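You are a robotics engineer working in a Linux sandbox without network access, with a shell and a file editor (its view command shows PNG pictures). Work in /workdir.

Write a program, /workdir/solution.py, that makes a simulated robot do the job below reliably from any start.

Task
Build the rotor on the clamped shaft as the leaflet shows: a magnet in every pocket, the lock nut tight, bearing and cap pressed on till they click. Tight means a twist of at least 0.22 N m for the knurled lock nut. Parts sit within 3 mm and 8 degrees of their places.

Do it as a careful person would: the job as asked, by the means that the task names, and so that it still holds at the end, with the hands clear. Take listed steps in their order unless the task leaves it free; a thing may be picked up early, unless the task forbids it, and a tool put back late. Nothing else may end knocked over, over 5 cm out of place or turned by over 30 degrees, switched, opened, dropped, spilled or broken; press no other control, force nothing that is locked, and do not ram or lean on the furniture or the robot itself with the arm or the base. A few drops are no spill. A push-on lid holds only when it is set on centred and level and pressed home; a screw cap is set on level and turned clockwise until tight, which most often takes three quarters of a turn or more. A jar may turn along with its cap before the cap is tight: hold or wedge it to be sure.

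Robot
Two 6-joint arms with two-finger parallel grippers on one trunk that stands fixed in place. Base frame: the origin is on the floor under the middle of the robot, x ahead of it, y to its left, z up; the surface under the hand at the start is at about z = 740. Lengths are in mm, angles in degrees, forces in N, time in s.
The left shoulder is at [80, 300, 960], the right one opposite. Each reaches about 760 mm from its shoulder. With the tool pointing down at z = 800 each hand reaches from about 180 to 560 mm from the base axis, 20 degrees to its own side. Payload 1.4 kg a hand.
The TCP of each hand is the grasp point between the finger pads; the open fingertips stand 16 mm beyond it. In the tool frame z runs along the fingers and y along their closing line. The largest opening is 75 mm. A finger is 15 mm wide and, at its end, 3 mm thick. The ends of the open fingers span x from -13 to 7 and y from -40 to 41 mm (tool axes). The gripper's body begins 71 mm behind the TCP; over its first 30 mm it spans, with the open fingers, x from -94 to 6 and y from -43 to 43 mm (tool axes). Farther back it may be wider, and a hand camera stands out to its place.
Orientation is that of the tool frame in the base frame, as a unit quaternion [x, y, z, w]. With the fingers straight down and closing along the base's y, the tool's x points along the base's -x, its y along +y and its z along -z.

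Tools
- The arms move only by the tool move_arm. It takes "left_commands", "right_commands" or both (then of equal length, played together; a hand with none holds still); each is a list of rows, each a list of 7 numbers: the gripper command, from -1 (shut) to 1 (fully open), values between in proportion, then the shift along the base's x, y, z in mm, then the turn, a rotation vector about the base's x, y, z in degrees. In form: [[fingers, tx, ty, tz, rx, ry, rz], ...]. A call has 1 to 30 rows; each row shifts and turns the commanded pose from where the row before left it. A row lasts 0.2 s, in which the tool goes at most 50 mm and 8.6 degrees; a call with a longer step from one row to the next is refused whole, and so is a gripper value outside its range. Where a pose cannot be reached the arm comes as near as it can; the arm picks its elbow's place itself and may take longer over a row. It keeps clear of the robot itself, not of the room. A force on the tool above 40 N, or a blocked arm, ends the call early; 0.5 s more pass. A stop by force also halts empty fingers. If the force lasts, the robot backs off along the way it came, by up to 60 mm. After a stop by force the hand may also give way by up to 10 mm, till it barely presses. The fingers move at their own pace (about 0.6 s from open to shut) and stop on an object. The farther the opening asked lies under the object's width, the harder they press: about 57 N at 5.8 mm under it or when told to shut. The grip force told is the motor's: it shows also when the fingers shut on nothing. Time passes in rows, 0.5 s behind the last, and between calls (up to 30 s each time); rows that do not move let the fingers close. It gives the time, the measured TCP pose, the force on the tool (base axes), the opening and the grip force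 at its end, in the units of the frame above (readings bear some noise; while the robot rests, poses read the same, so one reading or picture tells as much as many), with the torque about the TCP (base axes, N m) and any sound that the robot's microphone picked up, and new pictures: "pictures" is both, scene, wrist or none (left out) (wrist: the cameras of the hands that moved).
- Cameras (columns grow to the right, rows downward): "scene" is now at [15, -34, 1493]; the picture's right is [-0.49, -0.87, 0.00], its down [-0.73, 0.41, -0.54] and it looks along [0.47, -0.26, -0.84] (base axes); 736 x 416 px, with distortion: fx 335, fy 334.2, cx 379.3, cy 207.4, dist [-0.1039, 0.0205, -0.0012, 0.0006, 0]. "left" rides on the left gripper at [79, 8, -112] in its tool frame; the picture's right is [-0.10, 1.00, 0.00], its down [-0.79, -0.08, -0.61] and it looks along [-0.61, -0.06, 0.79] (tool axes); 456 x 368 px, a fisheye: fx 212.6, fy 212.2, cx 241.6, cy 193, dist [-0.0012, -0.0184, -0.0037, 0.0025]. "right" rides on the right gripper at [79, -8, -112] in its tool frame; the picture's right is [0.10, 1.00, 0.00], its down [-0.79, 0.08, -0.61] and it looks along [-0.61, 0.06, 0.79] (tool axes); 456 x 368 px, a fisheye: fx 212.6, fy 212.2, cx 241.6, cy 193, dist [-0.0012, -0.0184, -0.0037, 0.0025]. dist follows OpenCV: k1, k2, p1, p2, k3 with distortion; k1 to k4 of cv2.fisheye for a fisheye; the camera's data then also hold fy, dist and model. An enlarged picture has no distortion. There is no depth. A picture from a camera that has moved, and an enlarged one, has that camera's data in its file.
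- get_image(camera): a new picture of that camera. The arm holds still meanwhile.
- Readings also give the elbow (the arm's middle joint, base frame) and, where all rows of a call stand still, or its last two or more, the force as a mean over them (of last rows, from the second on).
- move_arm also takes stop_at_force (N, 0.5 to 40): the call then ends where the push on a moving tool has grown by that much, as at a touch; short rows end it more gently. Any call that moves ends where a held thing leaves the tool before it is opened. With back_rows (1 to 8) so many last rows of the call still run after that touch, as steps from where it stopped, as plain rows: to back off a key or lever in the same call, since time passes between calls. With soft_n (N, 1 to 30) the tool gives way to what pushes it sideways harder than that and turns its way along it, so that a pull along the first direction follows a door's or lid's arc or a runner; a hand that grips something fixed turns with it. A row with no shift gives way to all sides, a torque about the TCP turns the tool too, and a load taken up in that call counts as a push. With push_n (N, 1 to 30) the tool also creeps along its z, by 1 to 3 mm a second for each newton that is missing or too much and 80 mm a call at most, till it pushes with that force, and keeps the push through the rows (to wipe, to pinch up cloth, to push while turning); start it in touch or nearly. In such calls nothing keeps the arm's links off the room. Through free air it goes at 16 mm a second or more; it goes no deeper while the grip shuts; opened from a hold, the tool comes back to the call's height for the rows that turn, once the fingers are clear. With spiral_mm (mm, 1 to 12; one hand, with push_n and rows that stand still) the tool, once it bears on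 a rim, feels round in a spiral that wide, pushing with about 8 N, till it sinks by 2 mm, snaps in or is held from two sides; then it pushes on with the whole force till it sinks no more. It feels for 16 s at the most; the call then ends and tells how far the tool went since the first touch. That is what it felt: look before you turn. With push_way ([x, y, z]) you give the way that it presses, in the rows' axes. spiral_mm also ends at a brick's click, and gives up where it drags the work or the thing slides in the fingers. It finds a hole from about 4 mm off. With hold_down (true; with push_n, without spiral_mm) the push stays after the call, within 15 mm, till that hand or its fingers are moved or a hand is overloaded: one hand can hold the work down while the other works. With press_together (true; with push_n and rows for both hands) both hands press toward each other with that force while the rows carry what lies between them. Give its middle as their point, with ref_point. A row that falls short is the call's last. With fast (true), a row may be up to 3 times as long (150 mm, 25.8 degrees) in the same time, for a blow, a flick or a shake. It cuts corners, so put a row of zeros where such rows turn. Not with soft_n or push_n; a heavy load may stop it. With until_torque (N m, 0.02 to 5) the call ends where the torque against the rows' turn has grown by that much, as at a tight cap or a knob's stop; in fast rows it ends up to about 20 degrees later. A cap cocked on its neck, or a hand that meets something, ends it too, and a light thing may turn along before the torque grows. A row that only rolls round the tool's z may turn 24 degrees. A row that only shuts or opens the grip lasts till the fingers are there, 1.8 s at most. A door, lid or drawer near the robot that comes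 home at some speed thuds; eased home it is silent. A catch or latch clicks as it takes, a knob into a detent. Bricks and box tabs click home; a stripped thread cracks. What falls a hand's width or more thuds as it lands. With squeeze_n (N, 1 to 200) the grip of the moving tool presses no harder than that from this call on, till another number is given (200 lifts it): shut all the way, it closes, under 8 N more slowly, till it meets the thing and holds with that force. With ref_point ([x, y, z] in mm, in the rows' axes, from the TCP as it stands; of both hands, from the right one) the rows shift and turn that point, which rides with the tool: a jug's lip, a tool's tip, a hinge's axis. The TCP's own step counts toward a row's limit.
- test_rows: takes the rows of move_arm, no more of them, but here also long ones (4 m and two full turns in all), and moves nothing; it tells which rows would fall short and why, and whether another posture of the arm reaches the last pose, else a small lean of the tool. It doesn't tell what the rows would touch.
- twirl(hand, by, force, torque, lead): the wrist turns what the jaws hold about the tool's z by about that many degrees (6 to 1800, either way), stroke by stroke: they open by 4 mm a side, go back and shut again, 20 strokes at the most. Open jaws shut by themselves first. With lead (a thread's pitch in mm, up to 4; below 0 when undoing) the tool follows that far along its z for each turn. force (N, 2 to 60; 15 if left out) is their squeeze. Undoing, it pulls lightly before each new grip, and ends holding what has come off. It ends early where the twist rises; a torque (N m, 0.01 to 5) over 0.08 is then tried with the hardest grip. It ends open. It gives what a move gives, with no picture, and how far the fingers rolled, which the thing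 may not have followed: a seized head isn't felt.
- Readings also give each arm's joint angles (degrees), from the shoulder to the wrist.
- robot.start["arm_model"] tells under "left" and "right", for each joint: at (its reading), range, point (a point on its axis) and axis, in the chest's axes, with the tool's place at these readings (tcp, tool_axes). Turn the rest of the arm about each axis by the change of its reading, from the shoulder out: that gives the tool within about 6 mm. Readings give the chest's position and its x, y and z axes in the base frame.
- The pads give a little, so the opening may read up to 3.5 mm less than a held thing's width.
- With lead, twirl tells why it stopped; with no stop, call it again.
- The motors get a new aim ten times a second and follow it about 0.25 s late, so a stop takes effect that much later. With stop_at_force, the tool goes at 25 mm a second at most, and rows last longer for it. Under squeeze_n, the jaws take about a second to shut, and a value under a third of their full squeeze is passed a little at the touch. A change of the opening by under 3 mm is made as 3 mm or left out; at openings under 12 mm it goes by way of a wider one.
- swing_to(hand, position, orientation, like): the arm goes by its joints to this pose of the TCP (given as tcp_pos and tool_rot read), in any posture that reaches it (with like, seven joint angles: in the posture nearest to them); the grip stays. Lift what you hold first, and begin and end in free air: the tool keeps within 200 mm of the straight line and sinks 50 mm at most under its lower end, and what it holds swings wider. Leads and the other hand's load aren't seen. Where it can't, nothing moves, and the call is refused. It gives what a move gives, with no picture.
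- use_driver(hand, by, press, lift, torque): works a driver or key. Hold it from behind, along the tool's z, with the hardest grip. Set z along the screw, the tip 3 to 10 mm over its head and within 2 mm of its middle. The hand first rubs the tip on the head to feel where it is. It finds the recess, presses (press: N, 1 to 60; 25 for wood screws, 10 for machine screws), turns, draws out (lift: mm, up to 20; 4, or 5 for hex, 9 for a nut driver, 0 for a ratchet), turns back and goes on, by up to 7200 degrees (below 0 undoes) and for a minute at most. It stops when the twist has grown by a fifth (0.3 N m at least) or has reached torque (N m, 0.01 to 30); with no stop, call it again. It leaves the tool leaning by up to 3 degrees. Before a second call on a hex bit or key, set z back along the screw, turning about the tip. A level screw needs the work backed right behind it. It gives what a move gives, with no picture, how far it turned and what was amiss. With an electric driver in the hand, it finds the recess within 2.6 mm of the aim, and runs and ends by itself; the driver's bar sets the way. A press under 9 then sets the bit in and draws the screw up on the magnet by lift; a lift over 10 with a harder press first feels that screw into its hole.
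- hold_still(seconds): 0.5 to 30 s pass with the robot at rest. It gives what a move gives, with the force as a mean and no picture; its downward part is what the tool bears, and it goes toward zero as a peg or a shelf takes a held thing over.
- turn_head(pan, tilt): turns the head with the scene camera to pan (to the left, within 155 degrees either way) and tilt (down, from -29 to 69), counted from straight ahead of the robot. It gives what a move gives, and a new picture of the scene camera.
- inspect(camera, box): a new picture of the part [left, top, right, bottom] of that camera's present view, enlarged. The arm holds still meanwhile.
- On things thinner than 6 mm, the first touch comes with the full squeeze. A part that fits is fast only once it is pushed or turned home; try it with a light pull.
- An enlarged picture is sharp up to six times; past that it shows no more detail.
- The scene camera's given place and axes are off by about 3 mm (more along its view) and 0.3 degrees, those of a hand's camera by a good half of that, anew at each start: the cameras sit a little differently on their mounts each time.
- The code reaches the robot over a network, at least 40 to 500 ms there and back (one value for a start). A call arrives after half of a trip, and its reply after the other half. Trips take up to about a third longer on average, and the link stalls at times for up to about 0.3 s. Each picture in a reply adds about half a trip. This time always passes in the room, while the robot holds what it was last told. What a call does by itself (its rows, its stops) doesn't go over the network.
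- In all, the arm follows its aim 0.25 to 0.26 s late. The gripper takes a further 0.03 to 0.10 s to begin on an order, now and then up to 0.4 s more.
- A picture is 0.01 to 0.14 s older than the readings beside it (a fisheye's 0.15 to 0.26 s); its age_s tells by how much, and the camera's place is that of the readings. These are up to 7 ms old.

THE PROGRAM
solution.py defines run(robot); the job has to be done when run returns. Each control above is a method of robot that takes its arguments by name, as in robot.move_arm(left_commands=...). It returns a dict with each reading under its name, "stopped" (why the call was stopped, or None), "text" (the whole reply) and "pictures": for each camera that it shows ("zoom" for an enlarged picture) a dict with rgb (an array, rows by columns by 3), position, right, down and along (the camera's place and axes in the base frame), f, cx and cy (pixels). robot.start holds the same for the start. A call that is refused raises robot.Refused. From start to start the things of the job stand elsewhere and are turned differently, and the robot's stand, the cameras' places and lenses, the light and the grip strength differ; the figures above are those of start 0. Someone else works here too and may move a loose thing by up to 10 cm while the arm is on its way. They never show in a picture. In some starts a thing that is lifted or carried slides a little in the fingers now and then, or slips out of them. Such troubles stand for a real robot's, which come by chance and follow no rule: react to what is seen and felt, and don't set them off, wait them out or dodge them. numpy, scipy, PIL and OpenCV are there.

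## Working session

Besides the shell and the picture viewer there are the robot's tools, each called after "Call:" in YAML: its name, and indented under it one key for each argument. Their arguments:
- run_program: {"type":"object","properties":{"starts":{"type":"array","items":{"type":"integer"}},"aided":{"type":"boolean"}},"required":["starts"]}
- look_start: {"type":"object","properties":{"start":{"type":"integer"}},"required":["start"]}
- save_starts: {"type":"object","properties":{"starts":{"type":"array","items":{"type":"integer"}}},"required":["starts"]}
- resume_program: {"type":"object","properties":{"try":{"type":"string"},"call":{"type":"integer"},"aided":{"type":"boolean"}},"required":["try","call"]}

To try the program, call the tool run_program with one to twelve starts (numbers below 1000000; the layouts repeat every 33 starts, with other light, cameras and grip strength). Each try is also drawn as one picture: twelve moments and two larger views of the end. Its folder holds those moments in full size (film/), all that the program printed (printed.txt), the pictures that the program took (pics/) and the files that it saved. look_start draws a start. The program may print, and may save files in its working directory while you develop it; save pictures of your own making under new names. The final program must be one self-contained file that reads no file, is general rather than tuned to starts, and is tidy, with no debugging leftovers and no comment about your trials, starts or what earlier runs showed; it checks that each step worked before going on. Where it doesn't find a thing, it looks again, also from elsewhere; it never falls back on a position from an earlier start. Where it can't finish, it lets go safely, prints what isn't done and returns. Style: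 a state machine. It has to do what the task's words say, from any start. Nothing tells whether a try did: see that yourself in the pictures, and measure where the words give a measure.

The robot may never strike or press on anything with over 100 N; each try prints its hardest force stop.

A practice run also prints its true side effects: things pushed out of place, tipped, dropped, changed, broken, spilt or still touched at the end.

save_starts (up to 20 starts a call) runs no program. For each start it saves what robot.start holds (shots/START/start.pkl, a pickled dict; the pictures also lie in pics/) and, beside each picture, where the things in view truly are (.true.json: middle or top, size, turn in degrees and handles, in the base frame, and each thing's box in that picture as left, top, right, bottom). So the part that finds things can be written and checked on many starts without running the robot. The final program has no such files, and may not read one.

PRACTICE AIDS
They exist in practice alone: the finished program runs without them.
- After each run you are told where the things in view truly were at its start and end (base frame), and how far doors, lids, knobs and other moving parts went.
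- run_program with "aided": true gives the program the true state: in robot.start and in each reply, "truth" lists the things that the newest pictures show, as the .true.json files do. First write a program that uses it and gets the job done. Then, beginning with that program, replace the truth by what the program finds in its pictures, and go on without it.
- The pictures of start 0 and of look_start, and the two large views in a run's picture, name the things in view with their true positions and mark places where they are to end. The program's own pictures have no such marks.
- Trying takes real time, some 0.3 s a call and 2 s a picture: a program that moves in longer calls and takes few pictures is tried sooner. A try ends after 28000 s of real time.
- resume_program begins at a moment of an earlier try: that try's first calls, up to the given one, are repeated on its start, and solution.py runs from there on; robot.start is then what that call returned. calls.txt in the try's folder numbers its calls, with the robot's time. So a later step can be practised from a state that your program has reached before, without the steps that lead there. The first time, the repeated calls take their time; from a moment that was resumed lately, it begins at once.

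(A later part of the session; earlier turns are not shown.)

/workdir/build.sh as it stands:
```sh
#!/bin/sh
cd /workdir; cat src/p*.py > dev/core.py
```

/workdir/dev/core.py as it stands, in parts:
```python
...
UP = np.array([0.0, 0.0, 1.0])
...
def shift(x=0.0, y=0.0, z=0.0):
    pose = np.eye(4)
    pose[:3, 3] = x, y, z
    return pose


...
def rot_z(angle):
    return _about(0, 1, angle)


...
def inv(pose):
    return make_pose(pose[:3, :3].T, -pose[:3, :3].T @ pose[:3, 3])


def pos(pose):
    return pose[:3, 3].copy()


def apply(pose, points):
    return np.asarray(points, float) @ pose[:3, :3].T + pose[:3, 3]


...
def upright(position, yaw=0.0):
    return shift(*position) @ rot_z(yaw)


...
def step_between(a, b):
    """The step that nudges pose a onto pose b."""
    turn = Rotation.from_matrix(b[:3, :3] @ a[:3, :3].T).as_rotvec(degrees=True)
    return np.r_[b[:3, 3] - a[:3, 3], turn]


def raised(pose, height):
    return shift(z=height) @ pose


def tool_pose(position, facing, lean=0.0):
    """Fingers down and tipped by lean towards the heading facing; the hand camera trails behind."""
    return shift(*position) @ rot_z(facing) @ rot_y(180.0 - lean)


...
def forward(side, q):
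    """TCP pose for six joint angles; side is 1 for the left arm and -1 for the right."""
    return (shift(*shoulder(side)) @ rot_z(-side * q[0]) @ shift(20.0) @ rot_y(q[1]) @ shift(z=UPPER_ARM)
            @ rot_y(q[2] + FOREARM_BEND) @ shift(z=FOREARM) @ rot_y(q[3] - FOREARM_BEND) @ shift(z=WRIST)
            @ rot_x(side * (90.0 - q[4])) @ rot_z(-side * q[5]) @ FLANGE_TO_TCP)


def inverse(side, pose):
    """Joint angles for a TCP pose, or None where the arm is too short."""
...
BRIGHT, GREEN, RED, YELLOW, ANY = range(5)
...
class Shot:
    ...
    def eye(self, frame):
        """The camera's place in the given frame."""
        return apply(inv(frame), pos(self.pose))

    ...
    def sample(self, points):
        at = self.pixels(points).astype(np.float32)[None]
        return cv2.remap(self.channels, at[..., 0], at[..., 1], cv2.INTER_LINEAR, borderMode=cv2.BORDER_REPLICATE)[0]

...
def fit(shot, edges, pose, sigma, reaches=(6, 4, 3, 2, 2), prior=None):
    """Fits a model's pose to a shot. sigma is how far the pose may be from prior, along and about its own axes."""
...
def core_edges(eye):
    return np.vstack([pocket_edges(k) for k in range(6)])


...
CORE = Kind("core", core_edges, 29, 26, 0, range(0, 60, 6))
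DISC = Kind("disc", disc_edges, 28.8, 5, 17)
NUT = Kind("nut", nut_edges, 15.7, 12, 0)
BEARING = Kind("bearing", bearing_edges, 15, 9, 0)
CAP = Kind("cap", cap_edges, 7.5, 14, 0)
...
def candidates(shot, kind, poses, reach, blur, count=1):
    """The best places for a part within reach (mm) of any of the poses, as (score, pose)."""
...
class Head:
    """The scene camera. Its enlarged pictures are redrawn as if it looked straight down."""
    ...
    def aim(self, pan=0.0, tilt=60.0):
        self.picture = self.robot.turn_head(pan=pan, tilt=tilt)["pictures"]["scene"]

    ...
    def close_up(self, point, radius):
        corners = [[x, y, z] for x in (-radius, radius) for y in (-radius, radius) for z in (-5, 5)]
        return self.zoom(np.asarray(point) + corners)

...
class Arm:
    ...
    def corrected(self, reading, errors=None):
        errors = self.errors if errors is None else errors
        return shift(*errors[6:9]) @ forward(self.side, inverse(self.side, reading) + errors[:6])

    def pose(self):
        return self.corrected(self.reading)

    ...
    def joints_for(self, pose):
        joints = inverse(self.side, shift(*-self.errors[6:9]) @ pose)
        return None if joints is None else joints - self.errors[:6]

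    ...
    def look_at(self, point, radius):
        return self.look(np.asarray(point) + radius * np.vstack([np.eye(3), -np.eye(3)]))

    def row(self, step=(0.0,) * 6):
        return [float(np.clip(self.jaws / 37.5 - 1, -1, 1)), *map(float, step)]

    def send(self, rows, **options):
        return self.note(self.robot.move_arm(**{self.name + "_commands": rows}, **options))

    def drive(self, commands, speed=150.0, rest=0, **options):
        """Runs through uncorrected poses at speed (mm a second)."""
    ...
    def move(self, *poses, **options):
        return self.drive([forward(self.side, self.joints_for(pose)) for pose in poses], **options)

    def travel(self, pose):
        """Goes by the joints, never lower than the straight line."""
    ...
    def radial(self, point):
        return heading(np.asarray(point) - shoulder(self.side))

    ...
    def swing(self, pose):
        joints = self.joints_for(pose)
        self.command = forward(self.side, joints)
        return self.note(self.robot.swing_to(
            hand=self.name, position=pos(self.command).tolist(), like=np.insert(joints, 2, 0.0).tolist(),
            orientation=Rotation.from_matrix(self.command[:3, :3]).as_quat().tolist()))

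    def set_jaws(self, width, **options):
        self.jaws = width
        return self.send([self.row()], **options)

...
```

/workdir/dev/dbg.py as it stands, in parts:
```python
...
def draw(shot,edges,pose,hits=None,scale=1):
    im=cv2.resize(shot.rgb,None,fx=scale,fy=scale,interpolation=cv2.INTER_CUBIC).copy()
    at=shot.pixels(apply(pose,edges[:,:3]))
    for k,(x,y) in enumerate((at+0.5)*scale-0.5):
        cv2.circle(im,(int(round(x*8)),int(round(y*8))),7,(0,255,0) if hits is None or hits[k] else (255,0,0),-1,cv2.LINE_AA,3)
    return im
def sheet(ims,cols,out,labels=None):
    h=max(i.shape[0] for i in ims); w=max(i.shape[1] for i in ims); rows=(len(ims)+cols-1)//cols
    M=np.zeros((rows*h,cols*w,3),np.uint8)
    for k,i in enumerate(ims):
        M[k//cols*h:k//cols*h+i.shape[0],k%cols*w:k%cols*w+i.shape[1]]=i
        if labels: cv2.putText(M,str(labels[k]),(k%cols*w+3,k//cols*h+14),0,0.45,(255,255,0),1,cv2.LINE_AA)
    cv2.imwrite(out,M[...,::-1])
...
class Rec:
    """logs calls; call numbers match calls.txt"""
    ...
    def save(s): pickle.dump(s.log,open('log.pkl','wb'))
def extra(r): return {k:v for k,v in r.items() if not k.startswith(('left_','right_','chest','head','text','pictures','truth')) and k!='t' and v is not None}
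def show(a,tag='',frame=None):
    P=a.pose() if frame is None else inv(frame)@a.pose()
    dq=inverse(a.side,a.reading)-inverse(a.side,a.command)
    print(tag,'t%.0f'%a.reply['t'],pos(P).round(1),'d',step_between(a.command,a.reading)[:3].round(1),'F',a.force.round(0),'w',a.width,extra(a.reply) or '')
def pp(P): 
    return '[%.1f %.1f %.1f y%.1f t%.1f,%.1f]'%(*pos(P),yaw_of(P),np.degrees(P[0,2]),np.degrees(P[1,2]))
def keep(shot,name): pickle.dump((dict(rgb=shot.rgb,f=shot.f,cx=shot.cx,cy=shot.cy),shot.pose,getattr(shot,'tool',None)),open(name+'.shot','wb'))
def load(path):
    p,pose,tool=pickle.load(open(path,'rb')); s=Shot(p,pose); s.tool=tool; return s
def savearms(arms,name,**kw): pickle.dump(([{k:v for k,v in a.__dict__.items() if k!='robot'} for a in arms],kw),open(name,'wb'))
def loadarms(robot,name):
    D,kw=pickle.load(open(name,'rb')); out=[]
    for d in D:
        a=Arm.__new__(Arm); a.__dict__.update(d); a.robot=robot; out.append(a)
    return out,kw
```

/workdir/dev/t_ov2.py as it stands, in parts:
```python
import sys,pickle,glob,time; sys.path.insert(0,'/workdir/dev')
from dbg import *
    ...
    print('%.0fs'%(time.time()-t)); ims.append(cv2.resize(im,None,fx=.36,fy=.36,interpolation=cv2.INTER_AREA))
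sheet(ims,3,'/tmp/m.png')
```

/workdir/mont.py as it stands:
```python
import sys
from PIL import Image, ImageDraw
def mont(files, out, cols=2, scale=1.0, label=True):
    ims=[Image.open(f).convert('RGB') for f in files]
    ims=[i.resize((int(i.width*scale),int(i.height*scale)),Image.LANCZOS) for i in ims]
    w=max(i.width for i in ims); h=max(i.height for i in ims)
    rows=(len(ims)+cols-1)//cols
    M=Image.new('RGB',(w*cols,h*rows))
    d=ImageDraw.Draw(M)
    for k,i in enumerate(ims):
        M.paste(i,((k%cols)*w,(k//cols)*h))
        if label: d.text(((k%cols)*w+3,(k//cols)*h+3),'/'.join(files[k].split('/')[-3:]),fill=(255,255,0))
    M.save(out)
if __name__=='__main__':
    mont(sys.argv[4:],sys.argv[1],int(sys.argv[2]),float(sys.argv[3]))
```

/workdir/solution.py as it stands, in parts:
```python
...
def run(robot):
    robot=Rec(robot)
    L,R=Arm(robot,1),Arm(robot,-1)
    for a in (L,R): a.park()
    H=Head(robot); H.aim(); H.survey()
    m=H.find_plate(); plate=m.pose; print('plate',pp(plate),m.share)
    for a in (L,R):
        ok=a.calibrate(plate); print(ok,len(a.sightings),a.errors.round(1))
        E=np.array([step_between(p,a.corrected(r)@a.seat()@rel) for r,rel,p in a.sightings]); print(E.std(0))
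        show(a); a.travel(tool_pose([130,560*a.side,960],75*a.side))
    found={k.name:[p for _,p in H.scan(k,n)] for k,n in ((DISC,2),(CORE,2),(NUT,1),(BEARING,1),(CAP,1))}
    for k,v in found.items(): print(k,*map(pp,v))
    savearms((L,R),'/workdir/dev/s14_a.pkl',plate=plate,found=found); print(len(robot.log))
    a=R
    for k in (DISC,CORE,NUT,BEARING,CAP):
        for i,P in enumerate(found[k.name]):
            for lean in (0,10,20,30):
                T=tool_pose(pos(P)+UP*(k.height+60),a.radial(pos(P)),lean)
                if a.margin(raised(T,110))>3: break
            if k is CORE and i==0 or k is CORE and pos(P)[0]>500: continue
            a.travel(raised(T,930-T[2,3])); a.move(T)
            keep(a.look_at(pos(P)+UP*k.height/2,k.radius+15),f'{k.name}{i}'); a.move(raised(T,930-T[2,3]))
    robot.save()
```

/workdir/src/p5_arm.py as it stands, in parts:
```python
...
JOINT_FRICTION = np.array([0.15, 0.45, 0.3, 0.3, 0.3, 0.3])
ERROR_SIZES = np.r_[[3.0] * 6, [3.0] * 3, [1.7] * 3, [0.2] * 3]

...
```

Call:
run_program:
  starts: [14]

```text
start 14: the program ran to its end; ended at 105 s after 62 calls; force stops 0; side effects: none; picture: runs/010_start14/film.png
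truly, at the start (base frame, mm): balance disc middle [474.0, -272.0, 759.0], turned -103.0 degrees; rotor core middle [535.0, -18.0, 753.0], turned 0.0 degrees; magnet block middle [333.0, 241.0, 759.0], turned -70.0 degrees; magnet block middle [349.0, 198.0, 759.0], turned -70.0 degrees; magnet block middle [365.0, 155.0, 759.0], turned -70.0 degrees; magnet block middle [380.0, 112.0, 759.0], turned -70.0 degrees; magnet block middle [385.0, 260.0, 759.0], turned -70.0 degrees; magnet block middle [401.0, 217.0, 759.0], turned -70.0 degrees; balance disc middle [452.0, -364.0, 759.0], turned -103.0 degrees; rotor core middle [313.0, -73.0, 753.0], turned -149.0 degrees; magnet block middle [416.0, 174.0, 759.0], turned -70.0 degrees; magnet block middle [432.0, 130.0, 759.0], turned -70.0 degrees; magnet block middle [437.0, 279.0, 759.0], turned -70.0 degrees; magnet block middle [452.0, 236.0, 759.0], turned -70.0 degrees; magnet block middle [468.0, 193.0, 759.0], turned -70.0 degrees; magnet block middle [484.0, 149.0, 759.0], turned -70.0 degrees
truly, at the end (base frame, mm): balance disc middle [474.0, -272.0, 759.0], turned -103.0 degrees; rotor core middle [535.0, -18.0, 753.0], turned 0.0 degrees; magnet block middle [333.0, 241.0, 759.0], turned -70.0 degrees; magnet block middle [349.0, 198.0, 759.0], turned -70.0 degrees; magnet block middle [365.0, 155.0, 759.0], turned -70.0 degrees; magnet block middle [380.0, 112.0, 759.0], turned -70.0 degrees; magnet block middle [385.0, 260.0, 759.0], turned -70.0 degrees; magnet block middle [401.0, 217.0, 759.0], turned -70.0 degrees; balance disc middle [452.0, -364.0, 759.0], turned -103.0 degrees; rotor core middle [313.0, -73.0, 753.0], turned -149.0 degrees; magnet block middle [416.0, 174.0, 759.0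], turned -70.0 degrees; magnet block middle [432.0, 130.0, 759.0], turned -70.0 degrees; magnet block middle [437.0, 279.0, 759.0], turned -70.0 degrees; magnet block middle [452.0, 236.0, 759.0], turned -70.0 degrees; magnet block middle [468.0, 193.0, 759.0], turned -70.0 degrees; magnet block middle [484.0, 149.0, 759.0], turned -70.0 degrees
plate [454.7 -26.9 740.1 y179.9 t-0.0,-0.0] 0.9126984126984127
True 6 [ 1.5  0.6 -0.3 -2.   3.3 -5.6 -7.3 -0.4 -1.7  0.1  1.7 -0.3 -0.2  0.1  0.1]
[0.55 0.72 0.36 0.22 0.16 0.13]
 t32 [378.3 -22.2 922.6] d [0.2 0.9 0.8] F [ 3. -2.  1.] w 74.9 {"left joints allow a turn about the tool's z of": [50.0, -30.0]}
True 6 [-0.3  0.3  0.9  1.  -0.1 -0.1  5.6  2.5  1.9 -0.   2.1 -0.6 -0.   0.   0. ]
[0.48 0.94 0.41 0.14 0.15 0.12]
 t60 [466.8 -73.7 922.9] d [-0.3  0.3  1.1] F [-3. -1. -0.] w 74.9 {"right joints allow a turn about the tool's z of": [200.0, -40.0]}
disc [472.9 -268.0 757.0 y0.0 t0.0,0.0] [451.2 -360.7 757.0 y0.0 t0.0,0.0]
core [312.8 -70.2 740.0 y0.0 t0.0,0.0] [534.8 -15.4 740.0 y30.0 t0.0,0.0]
nut [465.2 -125.9 740.0 y0.0 t0.0,0.0]
bearing [392.0 -121.9 740.0 y0.0 t0.0,0.0]
cap [594.1 -196.1 740.0 y0.0 t0.0,0.0]
42
```

```bash
cd /workdir && sed -i 's/np.r_\[\[3.0\] \* 6, \[3.0\] \* 3/np.r_[[3.0] * 6, [5.0] * 3/' src/p5_arm.py && ./build.sh && cat > dev/t_parts.py <<'E'
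import sys; sys.path.insert(0,'/workdir/dev')
from dbg import *
_,kw=loadarms(None,'dev/s14_a.pkl'); ims=[]
for k,i in ((DISC,0),(DISC,1),(NUT,0),(BEARING,0),(CAP,0)):
    s=load(f'runs/010_start14/{k.name}{i}.shot'); G=kw['found'][k.name][i]
    sc,P=candidates(s,k,[G],15,2.5)[0]; E=k.edges(s.eye(P))
    m=fit(s,E,P,[5,5,4,3,3,1e-3],(10,7,5,3,2)); print(k.name,sc,pp(G),pp(m.pose),m.share,m.spread)
    ims.append(draw(s,E,m.pose,m.hits))
sheet(ims,3,'/tmp/m.png')
E
python dev/t_parts.py
```

```text
disc 0.6270506978034973 [472.9 -268.0 757.0 y0.0 t0.0,0.0] [471.8 -269.6 752.8 y-0.0 t2.1,0.4] 0.6956521739130435 [0.27 0.08 0.65 0.67 0.78 0.  ]
disc 0.6262391805648804 [451.2 -360.7 757.0 y0.0 t0.0,0.0] [448.8 -364.1 753.6 y-0.0 t2.3,0.4] 0.6739130434782609 [0.25 0.08 0.6  0.72 0.76 0.  ]
nut 0.5015231966972351 [465.2 -125.9 740.0 y0.0 t0.0,0.0] [462.9 -125.9 739.9 y-0.0 t-0.4,-0.2] 0.6956521739130435 [0.19 0.12 0.39 0.51 0.55 0.  ]
bearing 0.6888957619667053 [392.0 -121.9 740.0 y0.0 t0.0,0.0] [389.2 -122.0 738.5 y0.0 t-0.5,0.3] 0.9285714285714286 [0.19 0.17 0.44 0.66 0.55 0.  ]
cap 0.6771298050880432 [594.1 -196.1 740.0 y0.0 t0.0,0.0] [587.3 -198.3 743.7 y-0.0 t1.6,0.5] 0.9411764705882353 [0.26 0.1  0.39 0.77 1.67 0.  ]
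```

View /tmp/m.png

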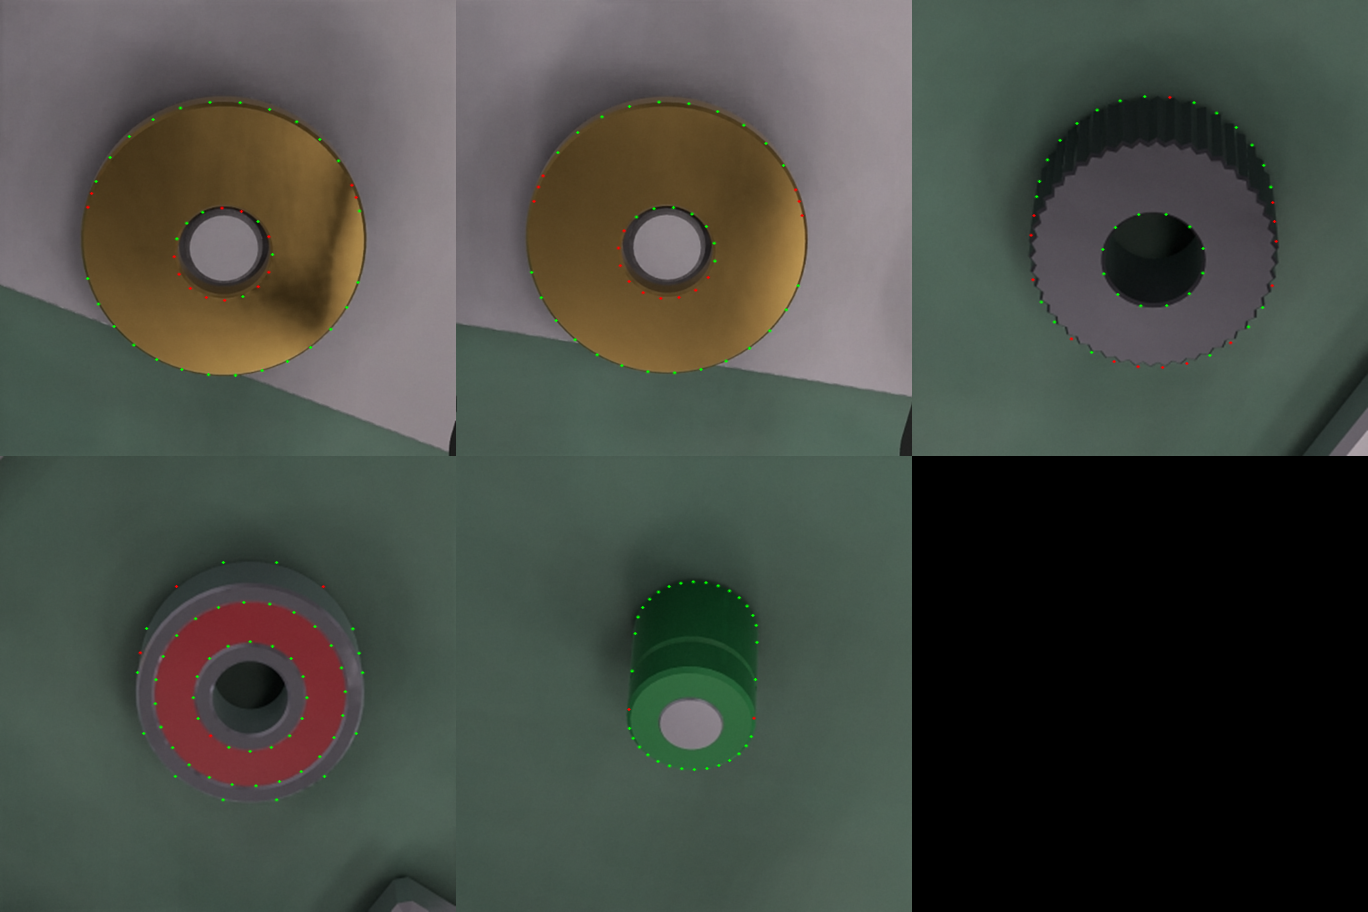

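```bash
cd /workdir && sed -n 41,44p runs/010_start14/calls.txt | cut -c1-150; cat >> dev/dbg.py <<'E'
SAFE=935
def at(point,facing,lean,depth=10): return tool_pose(point,facing,lean)@shift(z=-depth)
def over(T,z=SAFE): return raised(T,z-T[2,3])
def settle(a,T,tol=0.7,n=4,point=(0,0,10)):
    for i in range(n):
        e=apply(T,point)-apply(a.pose(),point)
        if np.linalg.norm(e)<tol: break
        dq=a.joints_for(T)-inverse(a.side,a.reading)
        a.drive([forward(a.side,inverse(a.side,a.command)+dq)])
    return apply(T,point)-apply(a.pose(),point)
def locate(a,k,G,reach=15,sigma=(5,5,1.5,1,1,5),name=None):
    s=a.look_at(apply(G,[0,0,k.height/2]),k.radius+reach)
    sc,P=candidates(s,k,[G@rot_z(y) for y in (k.yaws if len(k.yaws)==1 else (-6,0,6))],reach,2.5)[0]; E=k.edges(s.eye(P))
    m=fit(s,E,P,sigma,(10,7,5,3,2))
    if name: keep(s,name); cv2.imwrite(name+'.png',draw(s,E,m.pose,m.hits)[...,::-1])
    return m,s
def snap(a,name,point=None,r=45):
    s=a.look_at(apply(a.pose(),[0,0,12]) if point is None else point,r); keep(s,name); cv2.imwrite(name+'.png',s.rgb[...,::-1]); return s
def hsnap(H,name,point,r=70):
    s=H.close_up(point,r); keep(s,name); cv2.imwrite(name+'.png',s.rgb[...,::-1]); return s
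E
cat > solution.py <<'E'
import sys; sys.path.insert(0,'/workdir/dev')
from dbg import *
def run(robot):
    robot=Rec(robot)
    (L,R),kw=loadarms(robot,'/workdir/dev/s14_a.pkl'); plate,found=kw['plate'],kw['found']
    H=Head(robot); H.aim()
    a=R; G=found['disc'][0]; f=a.radial(pos(G)); lean=12
    T=at(pos(G)+UP*2.5,f,lean)
    a.travel(over(T)); a.move(raised(T,45))
    m,s=locate(a,DISC,G,sigma=(5,5,0.5,.5,.5,1e-3),name='d0'); print(pp(m.pose))
    T=at(pos(m.pose)+UP*2.5,f,lean); a.move(T,speed=60); show(a,'down'); print(settle(a,T)); snap(a,'a1')
    a.set_jaws(0); show(a,'grip'); snap(a,'a2')
    a.move(raised(T,25),speed=40); show(a,'lift'); a.move(over(T))
    s=snap(a,'a3'); held=inv(T)@m.pose
    E=DISC.edges(s.eye(s.tool@held)); m=fit(s,E,s.tool@held,(3,3,2,3,3,1e-3),(14,10,7,5,3,2)); print('held',pp(inv(s.tool@held)@m.pose),m.share); held=inv(s.tool)@m.pose
    f2=a.radial(pos(plate))
    def tool(h,dx=0,dy=0): return upright(pos(plate)+[dx,dy,h],f2-f)@inv(held)
    a.travel(tool(185)); a.move(tool(147),speed=80); print(settle(a,tool(147))); snap(a,'a4'); hsnap(H,'h1',pos(plate)+UP*130)
    a.move(tool(126),speed=30); show(a,'126',plate); snap(a,'a5')
    a.move(tool(108),speed=30); show(a,'108',plate); snap(a,'a6')
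    a.move(tool(90),speed=20); show(a,'90',plate); snap(a,'a7'); print(pp(inv(plate)@a.pose()@held))
    a.move(tool(70),speed=20); show(a,'70',plate); snap(a,'a8'); hsnap(H,'h2',pos(plate)+UP*110);print(pp(inv(plate)@a.pose()@held))
    a.move(tool(42),speed=20,stop_at_force=15); show(a,'42',plate); snap(a,'a9'); hsnap(H,'h3',pos(plate)+UP*100);print(pp(inv(plate)@a.pose()@held))
    a.set_jaws(75); show(a,'open',plate); a.move(raised(a.pose(),40),speed=60); show(a,'up',plate); snap(a,'a10',pos(plate)+UP*50)
    a.move(over(a.pose())); show(a,'up',plate); a.swing(a.corrected(a.command)); show(a,'resync',plate)
    savearms((L,R),'/workdir/dev/s14_b.pkl',**kw); print(len(robot.log)); robot.save()
E
```

```text
41 67.5 s move_arm
42 68.6 s move_arm
43 79.8 s move_arm
44 81.2 s move_arm
```

Call:
resume_program:
  try: "010_start14"
  call: 42

```text
start 14: the program ran to its end; ended at 111 s after 37 calls; force stops 0; side effects: none; picture: runs/011_start14/film.png
truly, at the start (base frame, mm): balance disc middle [474.0, -272.0, 759.0], turned -103.0 degrees; rotor core middle [535.0, -18.0, 753.0], turned 0.0 degrees; magnet block middle [333.0, 241.0, 759.0], turned -70.0 degrees; magnet block middle [349.0, 198.0, 759.0], turned -70.0 degrees; magnet block middle [365.0, 155.0, 759.0], turned -70.0 degrees; magnet block middle [380.0, 112.0, 759.0], turned -70.0 degrees; magnet block middle [385.0, 260.0, 759.0], turned -70.0 degrees; magnet block middle [401.0, 217.0, 759.0], turned -70.0 degrees; balance disc middle [452.0, -364.0, 759.0], turned -103.0 degrees; rotor core middle [313.0, -73.0, 753.0], turned -149.0 degrees; magnet block middle [416.0, 174.0, 759.0], turned -70.0 degrees; magnet block middle [432.0, 130.0, 759.0], turned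 -70.0 degrees; magnet block middle [437.0, 279.0, 759.0], turned -70.0 degrees; magnet block middle [452.0, 236.0, 759.0], turned -70.0 degrees; magnet block middle [468.0, 193.0, 759.0], turned -70.0 degrees; magnet block middle [484.0, 149.0, 759.0], turned -70.0 degrees
truly, at the end (base frame, mm): balance disc middle [455.0, -30.0, 787.0], turned -73.0 degrees; rotor core middle [535.0, -18.0, 753.0], turned 0.0 degrees; magnet block middle [333.0, 241.0, 759.0], turned -70.0 degrees; magnet block middle [349.0, 198.0, 759.0], turned -70.0 degrees; magnet block middle [365.0, 155.0, 759.0], turned -70.0 degrees; magnet block middle [380.0, 112.0, 759.0], turned -70.0 degrees; magnet block middle [385.0, 260.0, 759.0], turned -70.0 degrees; magnet block middle [401.0, 217.0, 759.0], turned -70.0 degrees; balance disc middle [452.0, -364.0, 759.0], turned -103.0 degrees; rotor core middle [313.0, -73.0, 753.0], turned -149.0 degrees; magnet block middle [416.0, 174.0, 759.0], turned -70.0 degrees; magnet block middle [432.0, 130.0, 759.0], turned -70.0 degrees; magnet block middle [437.0, 279.0, 759.0], turned -70.0 degrees; magnet block middle [452.0, 236.0, 759.0], turned -70.0 degrees; magnet block middle [468.0, 193.0, 759.0], turned -70.0 degrees; magnet block middle [484.0, 149.0, 759.0], turned -70.0 degrees
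[469.7 -270.8 756.5 y-0.0 t0.7,0.1]
down t78 [ 468.3 -270.   772.1] d [0.6 1.  3.4] F [0. 0. 2.] w 74.9 {"right joints allow a turn about the tool's z of": [120.0, -120.0]}
[ 0.33 -0.2   0.38]
grip t81 [ 466.9 -270.5  767.9] d [-0.1  1.5  2.5] F [1. 0. 1.] w 56.6 {"right joints allow a turn about the tool's z of": [120.0, -120.0]}
lift t83 [ 464.  -270.5  787.6] d [-3.5  0.4 -6.4] F [ 3.  0. -2.] w 56.6 {"right joints allow a turn about the tool's z of": [120.0, -120.0]}
held [0.9 -0.2 -0.2 y-0.0 t0.1,0.8] 0.9347826086956522
[ 0.18  1.07 -0.63]
126 t95 [  2.2   1.2 140.4] d [0.4 0.5 1.9] F [-1. -1. -1.] w 56.6 {"right joints allow a turn about the tool's z of": [120.0, -120.0]}
108 t97 [  2.7   1.5 122.4] d [-0.1  0.2  1.9] F [ 1.  0. -0.] w 56.6 {"right joints allow a turn about the tool's z of": [120.0, -120.0]}
90 t99 [  3.3   1.4 103.8] d [-0.8  0.3  1.3] F [0. 0. 0.] w 56.6 {"right joints allow a turn about the tool's z of": [120.0, -120.0]}
[0.8 -0.3 91.3 y-149.5 t-0.4,-0.0]
70 t102 [ 3.9  1.2 84.5] d [-1.4  0.5  2. ] F [-0. -0. -0.] w 56.6 {"right joints allow a turn about the tool's z of": [120.0, -120.0]}
[1.4 -0.5 72.0 y-149.5 t-0.4,0.1]
42 t104 [ 3.4  1.6 73.9] d [-1.1 -0.1 19.5] F [-1.  0.  9.] w 56.6 {"right joints allow a turn about the tool's z of": [120.0, -120.0]}
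[0.9 -0.1 61.4 y-149.6 t-0.4,0.1]
open t106 [ 4.4 -1.3 74.2] d [-2.1  2.8 19.9] F [-2. -1.  7.] w 74.6 {"right joints allow a turn about the tool's z of": [120.0, -120.0]}
up t108 [  6.4  -0.9 109. ] d [-2.  -0.3 -5.3] F [-0. -0. -0.] w 74.6 {"right joints allow a turn about the tool's z of": [120.0, -120.0]}
up t110 [  5.3  -2.4 198.4] d [1.1 1.5 3.6] F [-4. -2. -2.] w 74.6 {"right joints allow a turn about the tool's z of": [120.0, -120.0]}
resync t111 [  4.2  -0.8 199.3] d [ 2.2 -0.2  4.5] F [3. 2. 2.] w 74.6 
37
```

```bash
cd /workdir/runs/011_start14 && python ../../mont.py /tmp/m.png 4 0.75 a1.png a2.png a3.png a4.png a5.png a7.png a9.png a10.png && python ../../mont.py /tmp/m2.png 2 0.9 h1.png h3.png && python - <<'E'
from PIL import Image
a,b=Image.open('/tmp/m.png'),Image.open('/tmp/m2.png'); M=Image.new('RGB',(max(a.width,b.width),a.height+b.height)); M.paste(a,(0,0)); M.paste(b,(0,a.height)); M.save('/tmp/m.png')
E
```

```text
(no output)
```

View /tmp/m.png

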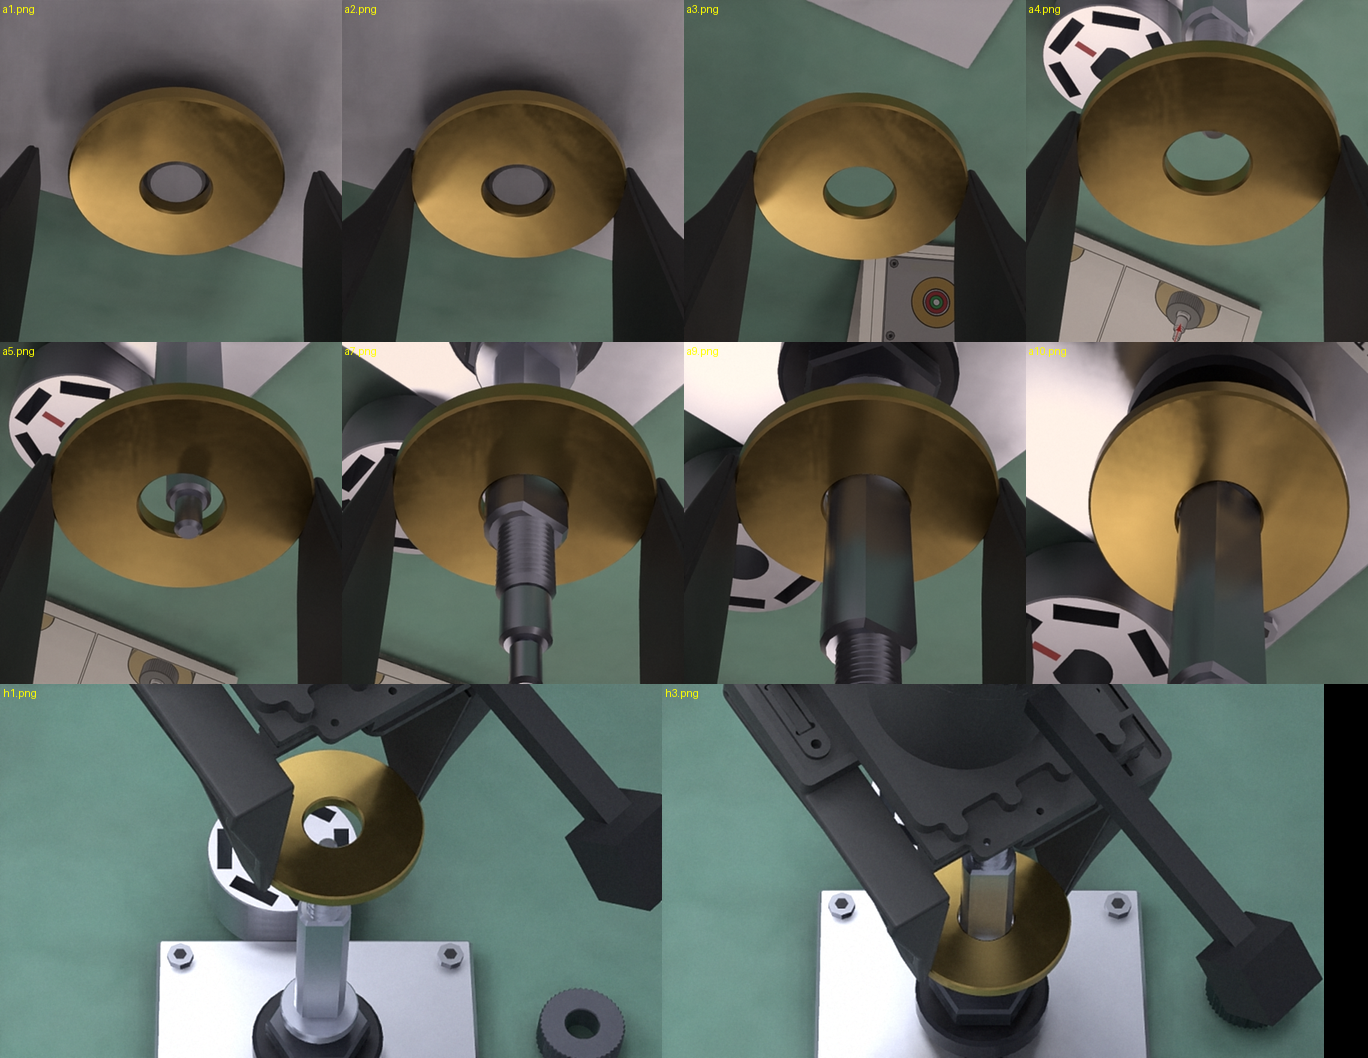

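```bash
cd /workdir && tail -n 2 runs/011_start14/calls.txt
sed -i 's/if not k.startswith((.left_.,.right_.,/if "joints allow" not in k and not k.startswith(("left_","right_",/' dev/dbg.py
cat >> dev/dbg.py <<'E'
def mark(s,P):
    red=[s.sample(apply(P@rot_z(60*k),[[x,0,26] for x in (11,13,15)]))[:,RED].mean() for k in range(6)]
    return P@rot_z(60*int(np.argmax(red)))
def locate_core(a,G,name=None):
    s=a.look_at(apply(G,[0,0,20]),45)
    sc,P=candidates(s,CORE,[G@rot_z(y) for y in range(0,60,5)],15,2.5)[0]; E=core_edges(None)
    m=fit(s,E,P,(5,5,4,4,4,5),(10,7,5,3,2)); m.pose=mark(s,m.pose)
    if name: keep(s,name); cv2.imwrite(name+'.png',draw(s,E,m.pose,m.hits)[...,::-1])
    return m,s
E
cat > solution.py <<'E'
import sys; sys.path.insert(0,'/workdir/dev')
from dbg import *
def run(robot):
    robot=Rec(robot)
    (L,R),kw=loadarms(robot,'/workdir/dev/s14_b.pkl'); plate,found=kw['plate'],kw['found']
    H=Head(robot); H.aim()
    a=R; G=found['core'][0]; f=5; lean=12
    T=at(pos(G)+UP*20,f,lean)
    a.travel(over(T)); a.move(raised(T,45))
    m,s=locate_core(a,G,'c0'); print(pp(m.pose),m.share)
    T=at(pos(m.pose)+UP*20,f,lean); a.move(T,speed=60); print(settle(a,T))
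    a.set_jaws(0); show(a,'grip')
    a.move(raised(T,25),speed=40); show(a,'lift'); a.move(over(T))
    s=snap(a,'a3'); held=inv(T)@m.pose
    m=fit(s,core_edges(None),s.tool@held,(3,3,2,3,3,3),(14,10,7,5,3,2)); print('held',pp(inv(s.tool@held)@m.pose),m.share); held=inv(s.tool)@m.pose
    def tool(h,dx=0,dy=0): return plate@shift(dx,dy,h)@inv(held)
    def where(tag): print(tag,pp(inv(plate)@a.pose()@held),a.force,extra(a.reply))
    a.travel(tool(175)); a.move(tool(147),speed=80); print(settle(a,tool(147))); 
    a.move(tool(126),speed=30); where(126)
    a.move(tool(108),speed=30); where(108); snap(a,'a6')
    a.move(tool(90),speed=20); where(90); snap(a,'a7')
    a.move(tool(70),speed=20); where(70); snap(a,'a8')
    a.move(tool(42),speed=20,stop_at_force=15); where(42); snap(a,'a9')
    if (inv(plate)@a.pose()@held)[2,3]<55:
        a.set_jaws(75); a.move(raised(a.pose(),40),speed=60); m,s=locate_core(a,plate@shift(z=49),'a10'); print(pp(inv(plate)@m.pose),m.share)
        a.move(over(a.pose())); a.travel(tool_pose([130,560*a.side,960],75*a.side))
        a=L; G=upright([432,133,746],20); T=at(pos(G)+UP*22,20,15); a.travel(over(T)); a.set_jaws(32); a.move(raised(T,40)); snap(a,'m0',pos(G)+UP*15,25)
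    savearms((L,R),'/workdir/dev/s14_c.pkl',**kw); print(len(robot.log)); robot.save()
E
```

```text
78 109.8 s move_arm
79 110.8 s swing_to
```

Call:
resume_program:
  try: "011_start14"
  call: 79

```text
start 14: the program ran to its end; ended at 147 s after 28 calls; force stops 0; side effects: ro core1 is still touched; picture: runs/012_start14/film.png
truly, at the start (base frame, mm): balance disc middle [474.0, -272.0, 759.0], turned -103.0 degrees; rotor core middle [535.0, -18.0, 753.0], turned 0.0 degrees; magnet block middle [333.0, 241.0, 759.0], turned -70.0 degrees; magnet block middle [349.0, 198.0, 759.0], turned -70.0 degrees; magnet block middle [365.0, 155.0, 759.0], turned -70.0 degrees; magnet block middle [380.0, 112.0, 759.0], turned -70.0 degrees; magnet block middle [385.0, 260.0, 759.0], turned -70.0 degrees; magnet block middle [401.0, 217.0, 759.0], turned -70.0 degrees; balance disc middle [452.0, -364.0, 759.0], turned -103.0 degrees; rotor core middle [313.0, -73.0, 753.0], turned -149.0 degrees; magnet block middle [416.0, 174.0, 759.0], turned -70.0 degrees; magnet block middle [432.0, 130.0, 759.0], turned -70.0 degrees; magnet block middle [437.0, 279.0, 759.0], turned -70.0 degrees; magnet block middle [452.0, 236.0, 759.0], turned -70.0 degrees; magnet block middle [468.0, 193.0, 759.0], turned -70.0 degrees; magnet block middle [484.0, 149.0, 759.0], turned -70.0 degrees
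truly, at the end (base frame, mm): balance disc middle [468.0, -272.0, 761.0], turned -104.0 degrees; rotor core middle [535.0, -18.0, 753.0], turned 0.0 degrees; magnet block middle [333.0, 241.0, 759.0], turned -70.0 degrees; magnet block middle [349.0, 198.0, 759.0], turned -70.0 degrees; magnet block middle [365.0, 155.0, 759.0], turned -70.0 degrees; magnet block middle [380.0, 112.0, 759.0], turned -70.0 degrees; magnet block middle [385.0, 260.0, 759.0], turned -70.0 degrees; magnet block middle [401.0, 217.0, 759.0], turned -70.0 degrees; rotor core middle [452.0, -32.0, 858.0], turned -90.0 degrees; magnet block middle [416.0, 174.0, 759.0], turned -70.0 degrees; magnet block middle [432.0, 130.0, 759.0], turned -70.0 degrees; magnet block middle [437.0, 279.0, 759.0], turned -70.0 degrees; magnet block middle [452.0, 236.0, 759.0], turned -70.0 degrees; magnet block middle [468.0, 193.0, 759.0], turned -70.0 degrees; magnet block middle [484.0, 149.0, 759.0], turned -70.0 degrees; knurled lock nut middle [466.0, -129.0, 746.0], turned -17.0 degrees
[311.0 -71.0 740.2 y121.1 t0.0,-0.0] 1.0
[1.2  1.62 0.75]
grip t125 [307.7 -72.3 769.7] d [-0.8 -0.1 -1. ] F [-1. -0.  0.] w 57.3 
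lift t126 [304.1 -77.  786.8] d [-4.7 -5.8 -8.6] F [-1.  0. -5.] w 57.3 
held [0.1 0.1 1.3 y-0.1 t-0.2,0.6] 1.0
[ 0.07 -0.26  0.34]
126 [3.9 2.2 114.6 y0.1 t-1.1,-0.8] [ 1.2  1.5 -2.4] {}
108 [3.7 2.4 104.7 y-0.0 t-0.9,-0.5] [-3.5 -1.6  2.2] {}
90 [3.7 2.2 103.9 y0.0 t-0.1,-0.1] [-2.7 -1.3  7.2] {}
70 [3.8 1.7 102.8 y-0.1 t0.1,0.2] [-1.3  0.3 13.3] {}
42 [3.3 1.5 100.6 y-0.1 t1.2,0.8] [-2.6 -1.3 20.1] {}
28
```

```bash
cd /workdir/runs/012_start14 && ls . film | head -40 | tr '\n' ' '; sed -n '48,56p;78,81p' calls.txt | tr '\n' ';'; echo; sed -n '48,56p;78,81p' ../011_start14/calls.txt | tr '\n' ';'; python ../../mont.py /tmp/m.png 4 0.7 c0.png a3.png a6.png a9.png
```

```text
.: a3.png a3.shot a6.png a6.shot a7.png a7.shot a8.png a8.shot a9.png a9.shot c0.png c0.shot calls.txt film film.png log.pkl pics printed.txt solution.py  film: 00_68s.png 01_75s.png 02_81s.png 03_94s.png 04_100s.png 05_105s.png 06_111s.png 07_114s.png 08_120s.png 09_133s.png 10_142s.png 11_147s.png 48 79.4 s move_arm;49 79.6 s inspect;50 81.3 s move_arm;51 81.5 s inspect;52 83.8 s move_arm;53 85.5 s move_arm;54 85.7 s inspect;55 88.6 s move_arm;56 89.9 s move_arm;78 111.4 s move_arm;79 112.3 s swing_to;80 113.5 s turn_head;81 116.0 s move_arm;
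48 79.4 s move_arm;49 79.6 s inspect;50 81.3 s move_arm;51 81.5 s inspect;52 83.2 s move_arm;53 84.9 s move_arm;54 85.1 s inspect;55 88.0 s move_arm;56 89.3 s move_arm;78 109.8 s move_arm;79 110.8 s swing_to;
```

View /workdir/runs/012_start14/film.png

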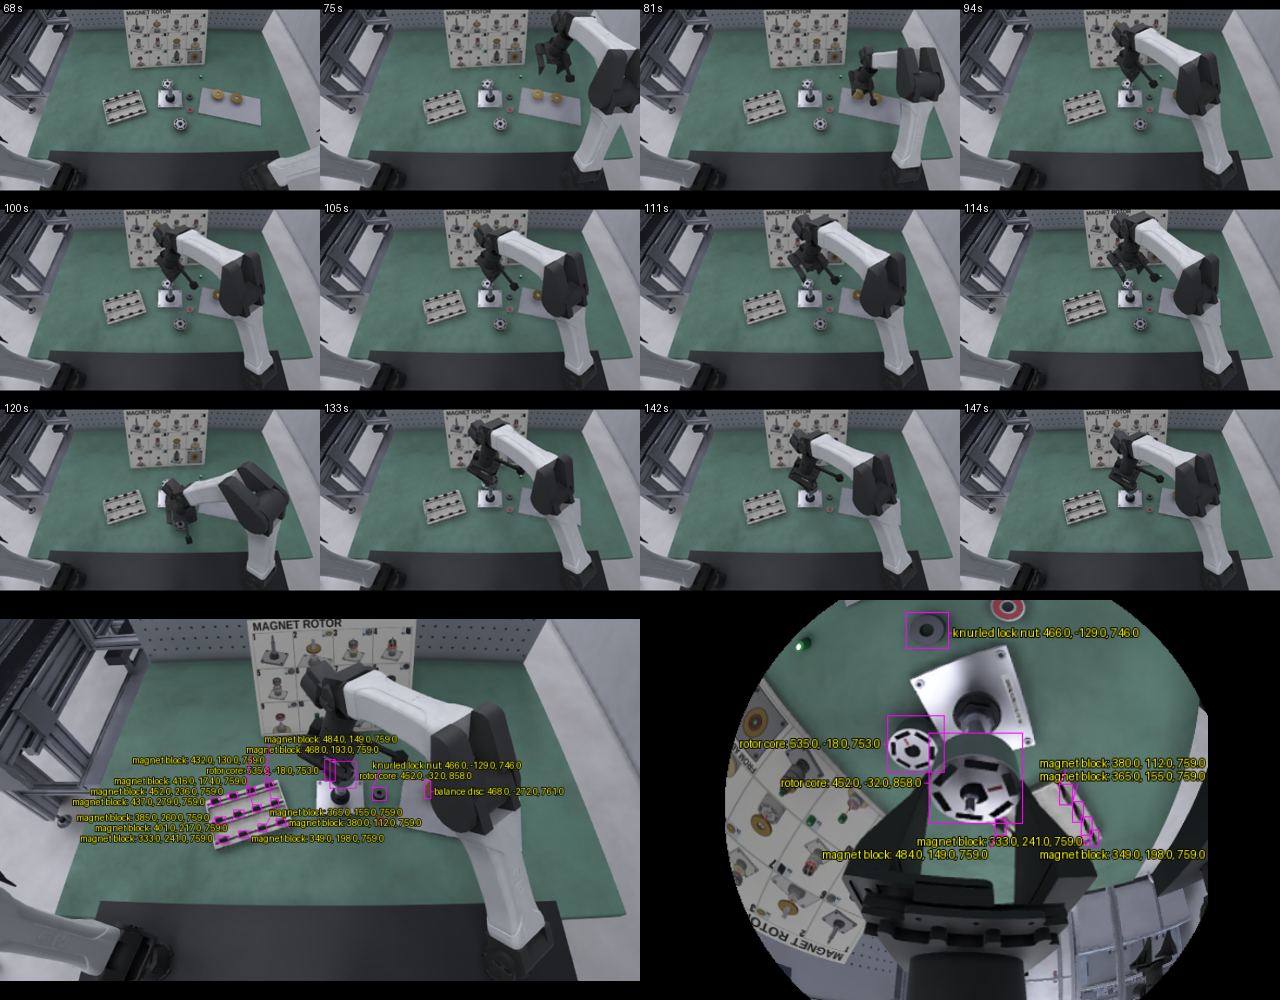

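View /tmp/m.png

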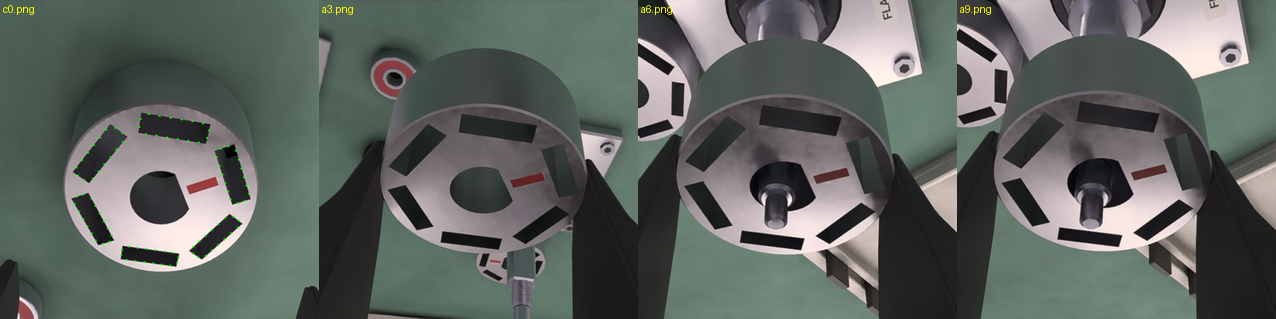

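```bash
cd /workdir
cat > solution.py <<'E'
import sys; sys.path.insert(0,'/workdir/dev')
from dbg import *
def run(robot):
    robot=Rec(robot)
    (L,R),kw=loadarms(robot,'/workdir/dev/s14_a.pkl'); plate,found=kw['plate'],kw['found']
    a=L; rng=np.random.default_rng(0); D=[]
    T=tool_pose([440,20,930],-20,15); a.travel(T); q0=inverse(1,a.command)
    def go(q,tag,n=1,rest=0):
        last=inverse(1,a.command); P=forward(1,q); st=step_between(a.command,P)
        a.send([a.row(st/n)]*n+[a.row()]*rest); a.command=P
        D.append((tag,q.copy(),inverse(1,a.reading),a.reply['t']))
    q=q0.copy()
    for d in [0.1]*25+[-0.1]*30: q=q+d; go(q,'stair')
    for d in [0.3]*10+[-0.3]*12: q=q+d; go(q,'stair3')
    for n in (1,3,8):
        for i in range(30):
            q=q0+rng.uniform(-2,2,6); go(q,f'rand{n}',n)
            if i%5==0: go(q,'wait',1,3)
    pickle.dump(D,open('D.pkl','wb'))
E
```

```text
(no output)
```

Call:
resume_program:
  try: "010_start14"
  call: 42

```text
start 14: the program ran to its end; ended at 308 s after 186 calls; force stops 0; side effects: none; picture: runs/013_start14/film.png
truly, at the start (base frame, mm): balance disc middle [474.0, -272.0, 759.0], turned -103.0 degrees; rotor core middle [535.0, -18.0, 753.0], turned 0.0 degrees; magnet block middle [333.0, 241.0, 759.0], turned -70.0 degrees; magnet block middle [349.0, 198.0, 759.0], turned -70.0 degrees; magnet block middle [365.0, 155.0, 759.0], turned -70.0 degrees; magnet block middle [380.0, 112.0, 759.0], turned -70.0 degrees; magnet block middle [385.0, 260.0, 759.0], turned -70.0 degrees; magnet block middle [401.0, 217.0, 759.0], turned -70.0 degrees; balance disc middle [452.0, -364.0, 759.0], turned -103.0 degrees; rotor core middle [313.0, -73.0, 753.0],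 turned -149.0 degrees; magnet block middle [416.0, 174.0, 759.0], turned -70.0 degrees; magnet block middle [432.0, 130.0, 759.0], turned -70.0 degrees; magnet block middle [437.0, 279.0, 759.0], turned -70.0 degrees; magnet block middle [452.0, 236.0, 759.0], turned -70.0 degrees; magnet block middle [468.0, 193.0, 759.0], turned -70.0 degrees; magnet block middle [484.0, 149.0, 759.0], turned -70.0 degrees
truly, at the end (base frame, mm): balance disc middle [474.0, -272.0, 759.0], turned -103.0 degrees; rotor core middle [535.0, -18.0, 753.0], turned 0.0 degrees; magnet block middle [333.0, 241.0, 759.0], turned -70.0 degrees; magnet block middle [349.0, 198.0, 759.0], turned -70.0 degrees; magnet block middle [365.0, 155.0, 759.0], turned -70.0 degrees; magnet block middle [380.0, 112.0, 759.0], turned -70.0 degrees; magnet block middle [385.0, 260.0, 759.0], turned -70.0 degrees; magnet block middle [401.0, 217.0, 759.0], turned -70.0 degrees; balance disc middle [452.0, -364.0, 759.0], turned -103.0 degrees; rotor core middle [313.0, -73.0, 753.0], turned -149.0 degrees; magnet block middle [416.0, 174.0, 759.0], turned -70.0 degrees; magnet block middle [432.0, 130.0, 759.0], turned -70.0 degrees; magnet block middle [437.0, 279.0, 759.0], turned -70.0 degrees; magnet block middle [452.0, 236.0, 759.0], turned -70.0 degrees; magnet block middle [468.0, 193.0, 759.0], turned -70.0 degrees; magnet block middle [484.0, 149.0, 759.0], turned -70.0 degrees
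```

```bash
cd /workdir && cat > dev/t_fr.py <<'E'
import pickle,numpy as np,sys
import matplotlib; matplotlib.use('Agg'); import matplotlib.pyplot as plt
D=pickle.load(open(sys.argv[1],'rb')); tag=np.array([d[0] for d in D]); C=np.array([d[1] for d in D]); Q=np.array([d[2] for d in D])
fig,ax=plt.subplots(2,6,figsize=(18,7))
for j in range(6):
    for t,c in (('stair','b'),('stair3','g')):
        m=tag==t; ax[0,j].plot(C[m,j]-C[0,j],Q[m,j]-C[0,j],c+'.-')
    ax[0,j].grid()
    for t,c in (('rand1','r'),('rand3','g'),('rand8','b'),('wait','k')):
        i=np.where(tag==t)[0]; ax[1,j].plot(C[i,j]-Q[i-1,j],C[i,j]-Q[i,j],c+'.')
    ax[1,j].grid()
plt.tight_layout(); plt.savefig('/tmp/m.png',dpi=85)
E
python dev/t_fr.py runs/013_start14/D.pkl
```

```text
Traceback (most recent call last):
  File "/workdir/dev/t_fr.py", line 2, in <module>
    import matplotlib; matplotlib.use('Agg'); import matplotlib.pyplot as plt
    ^^^^^^^^^^^^^^^^^
ModuleNotFoundError: No module named 'matplotlib'
```

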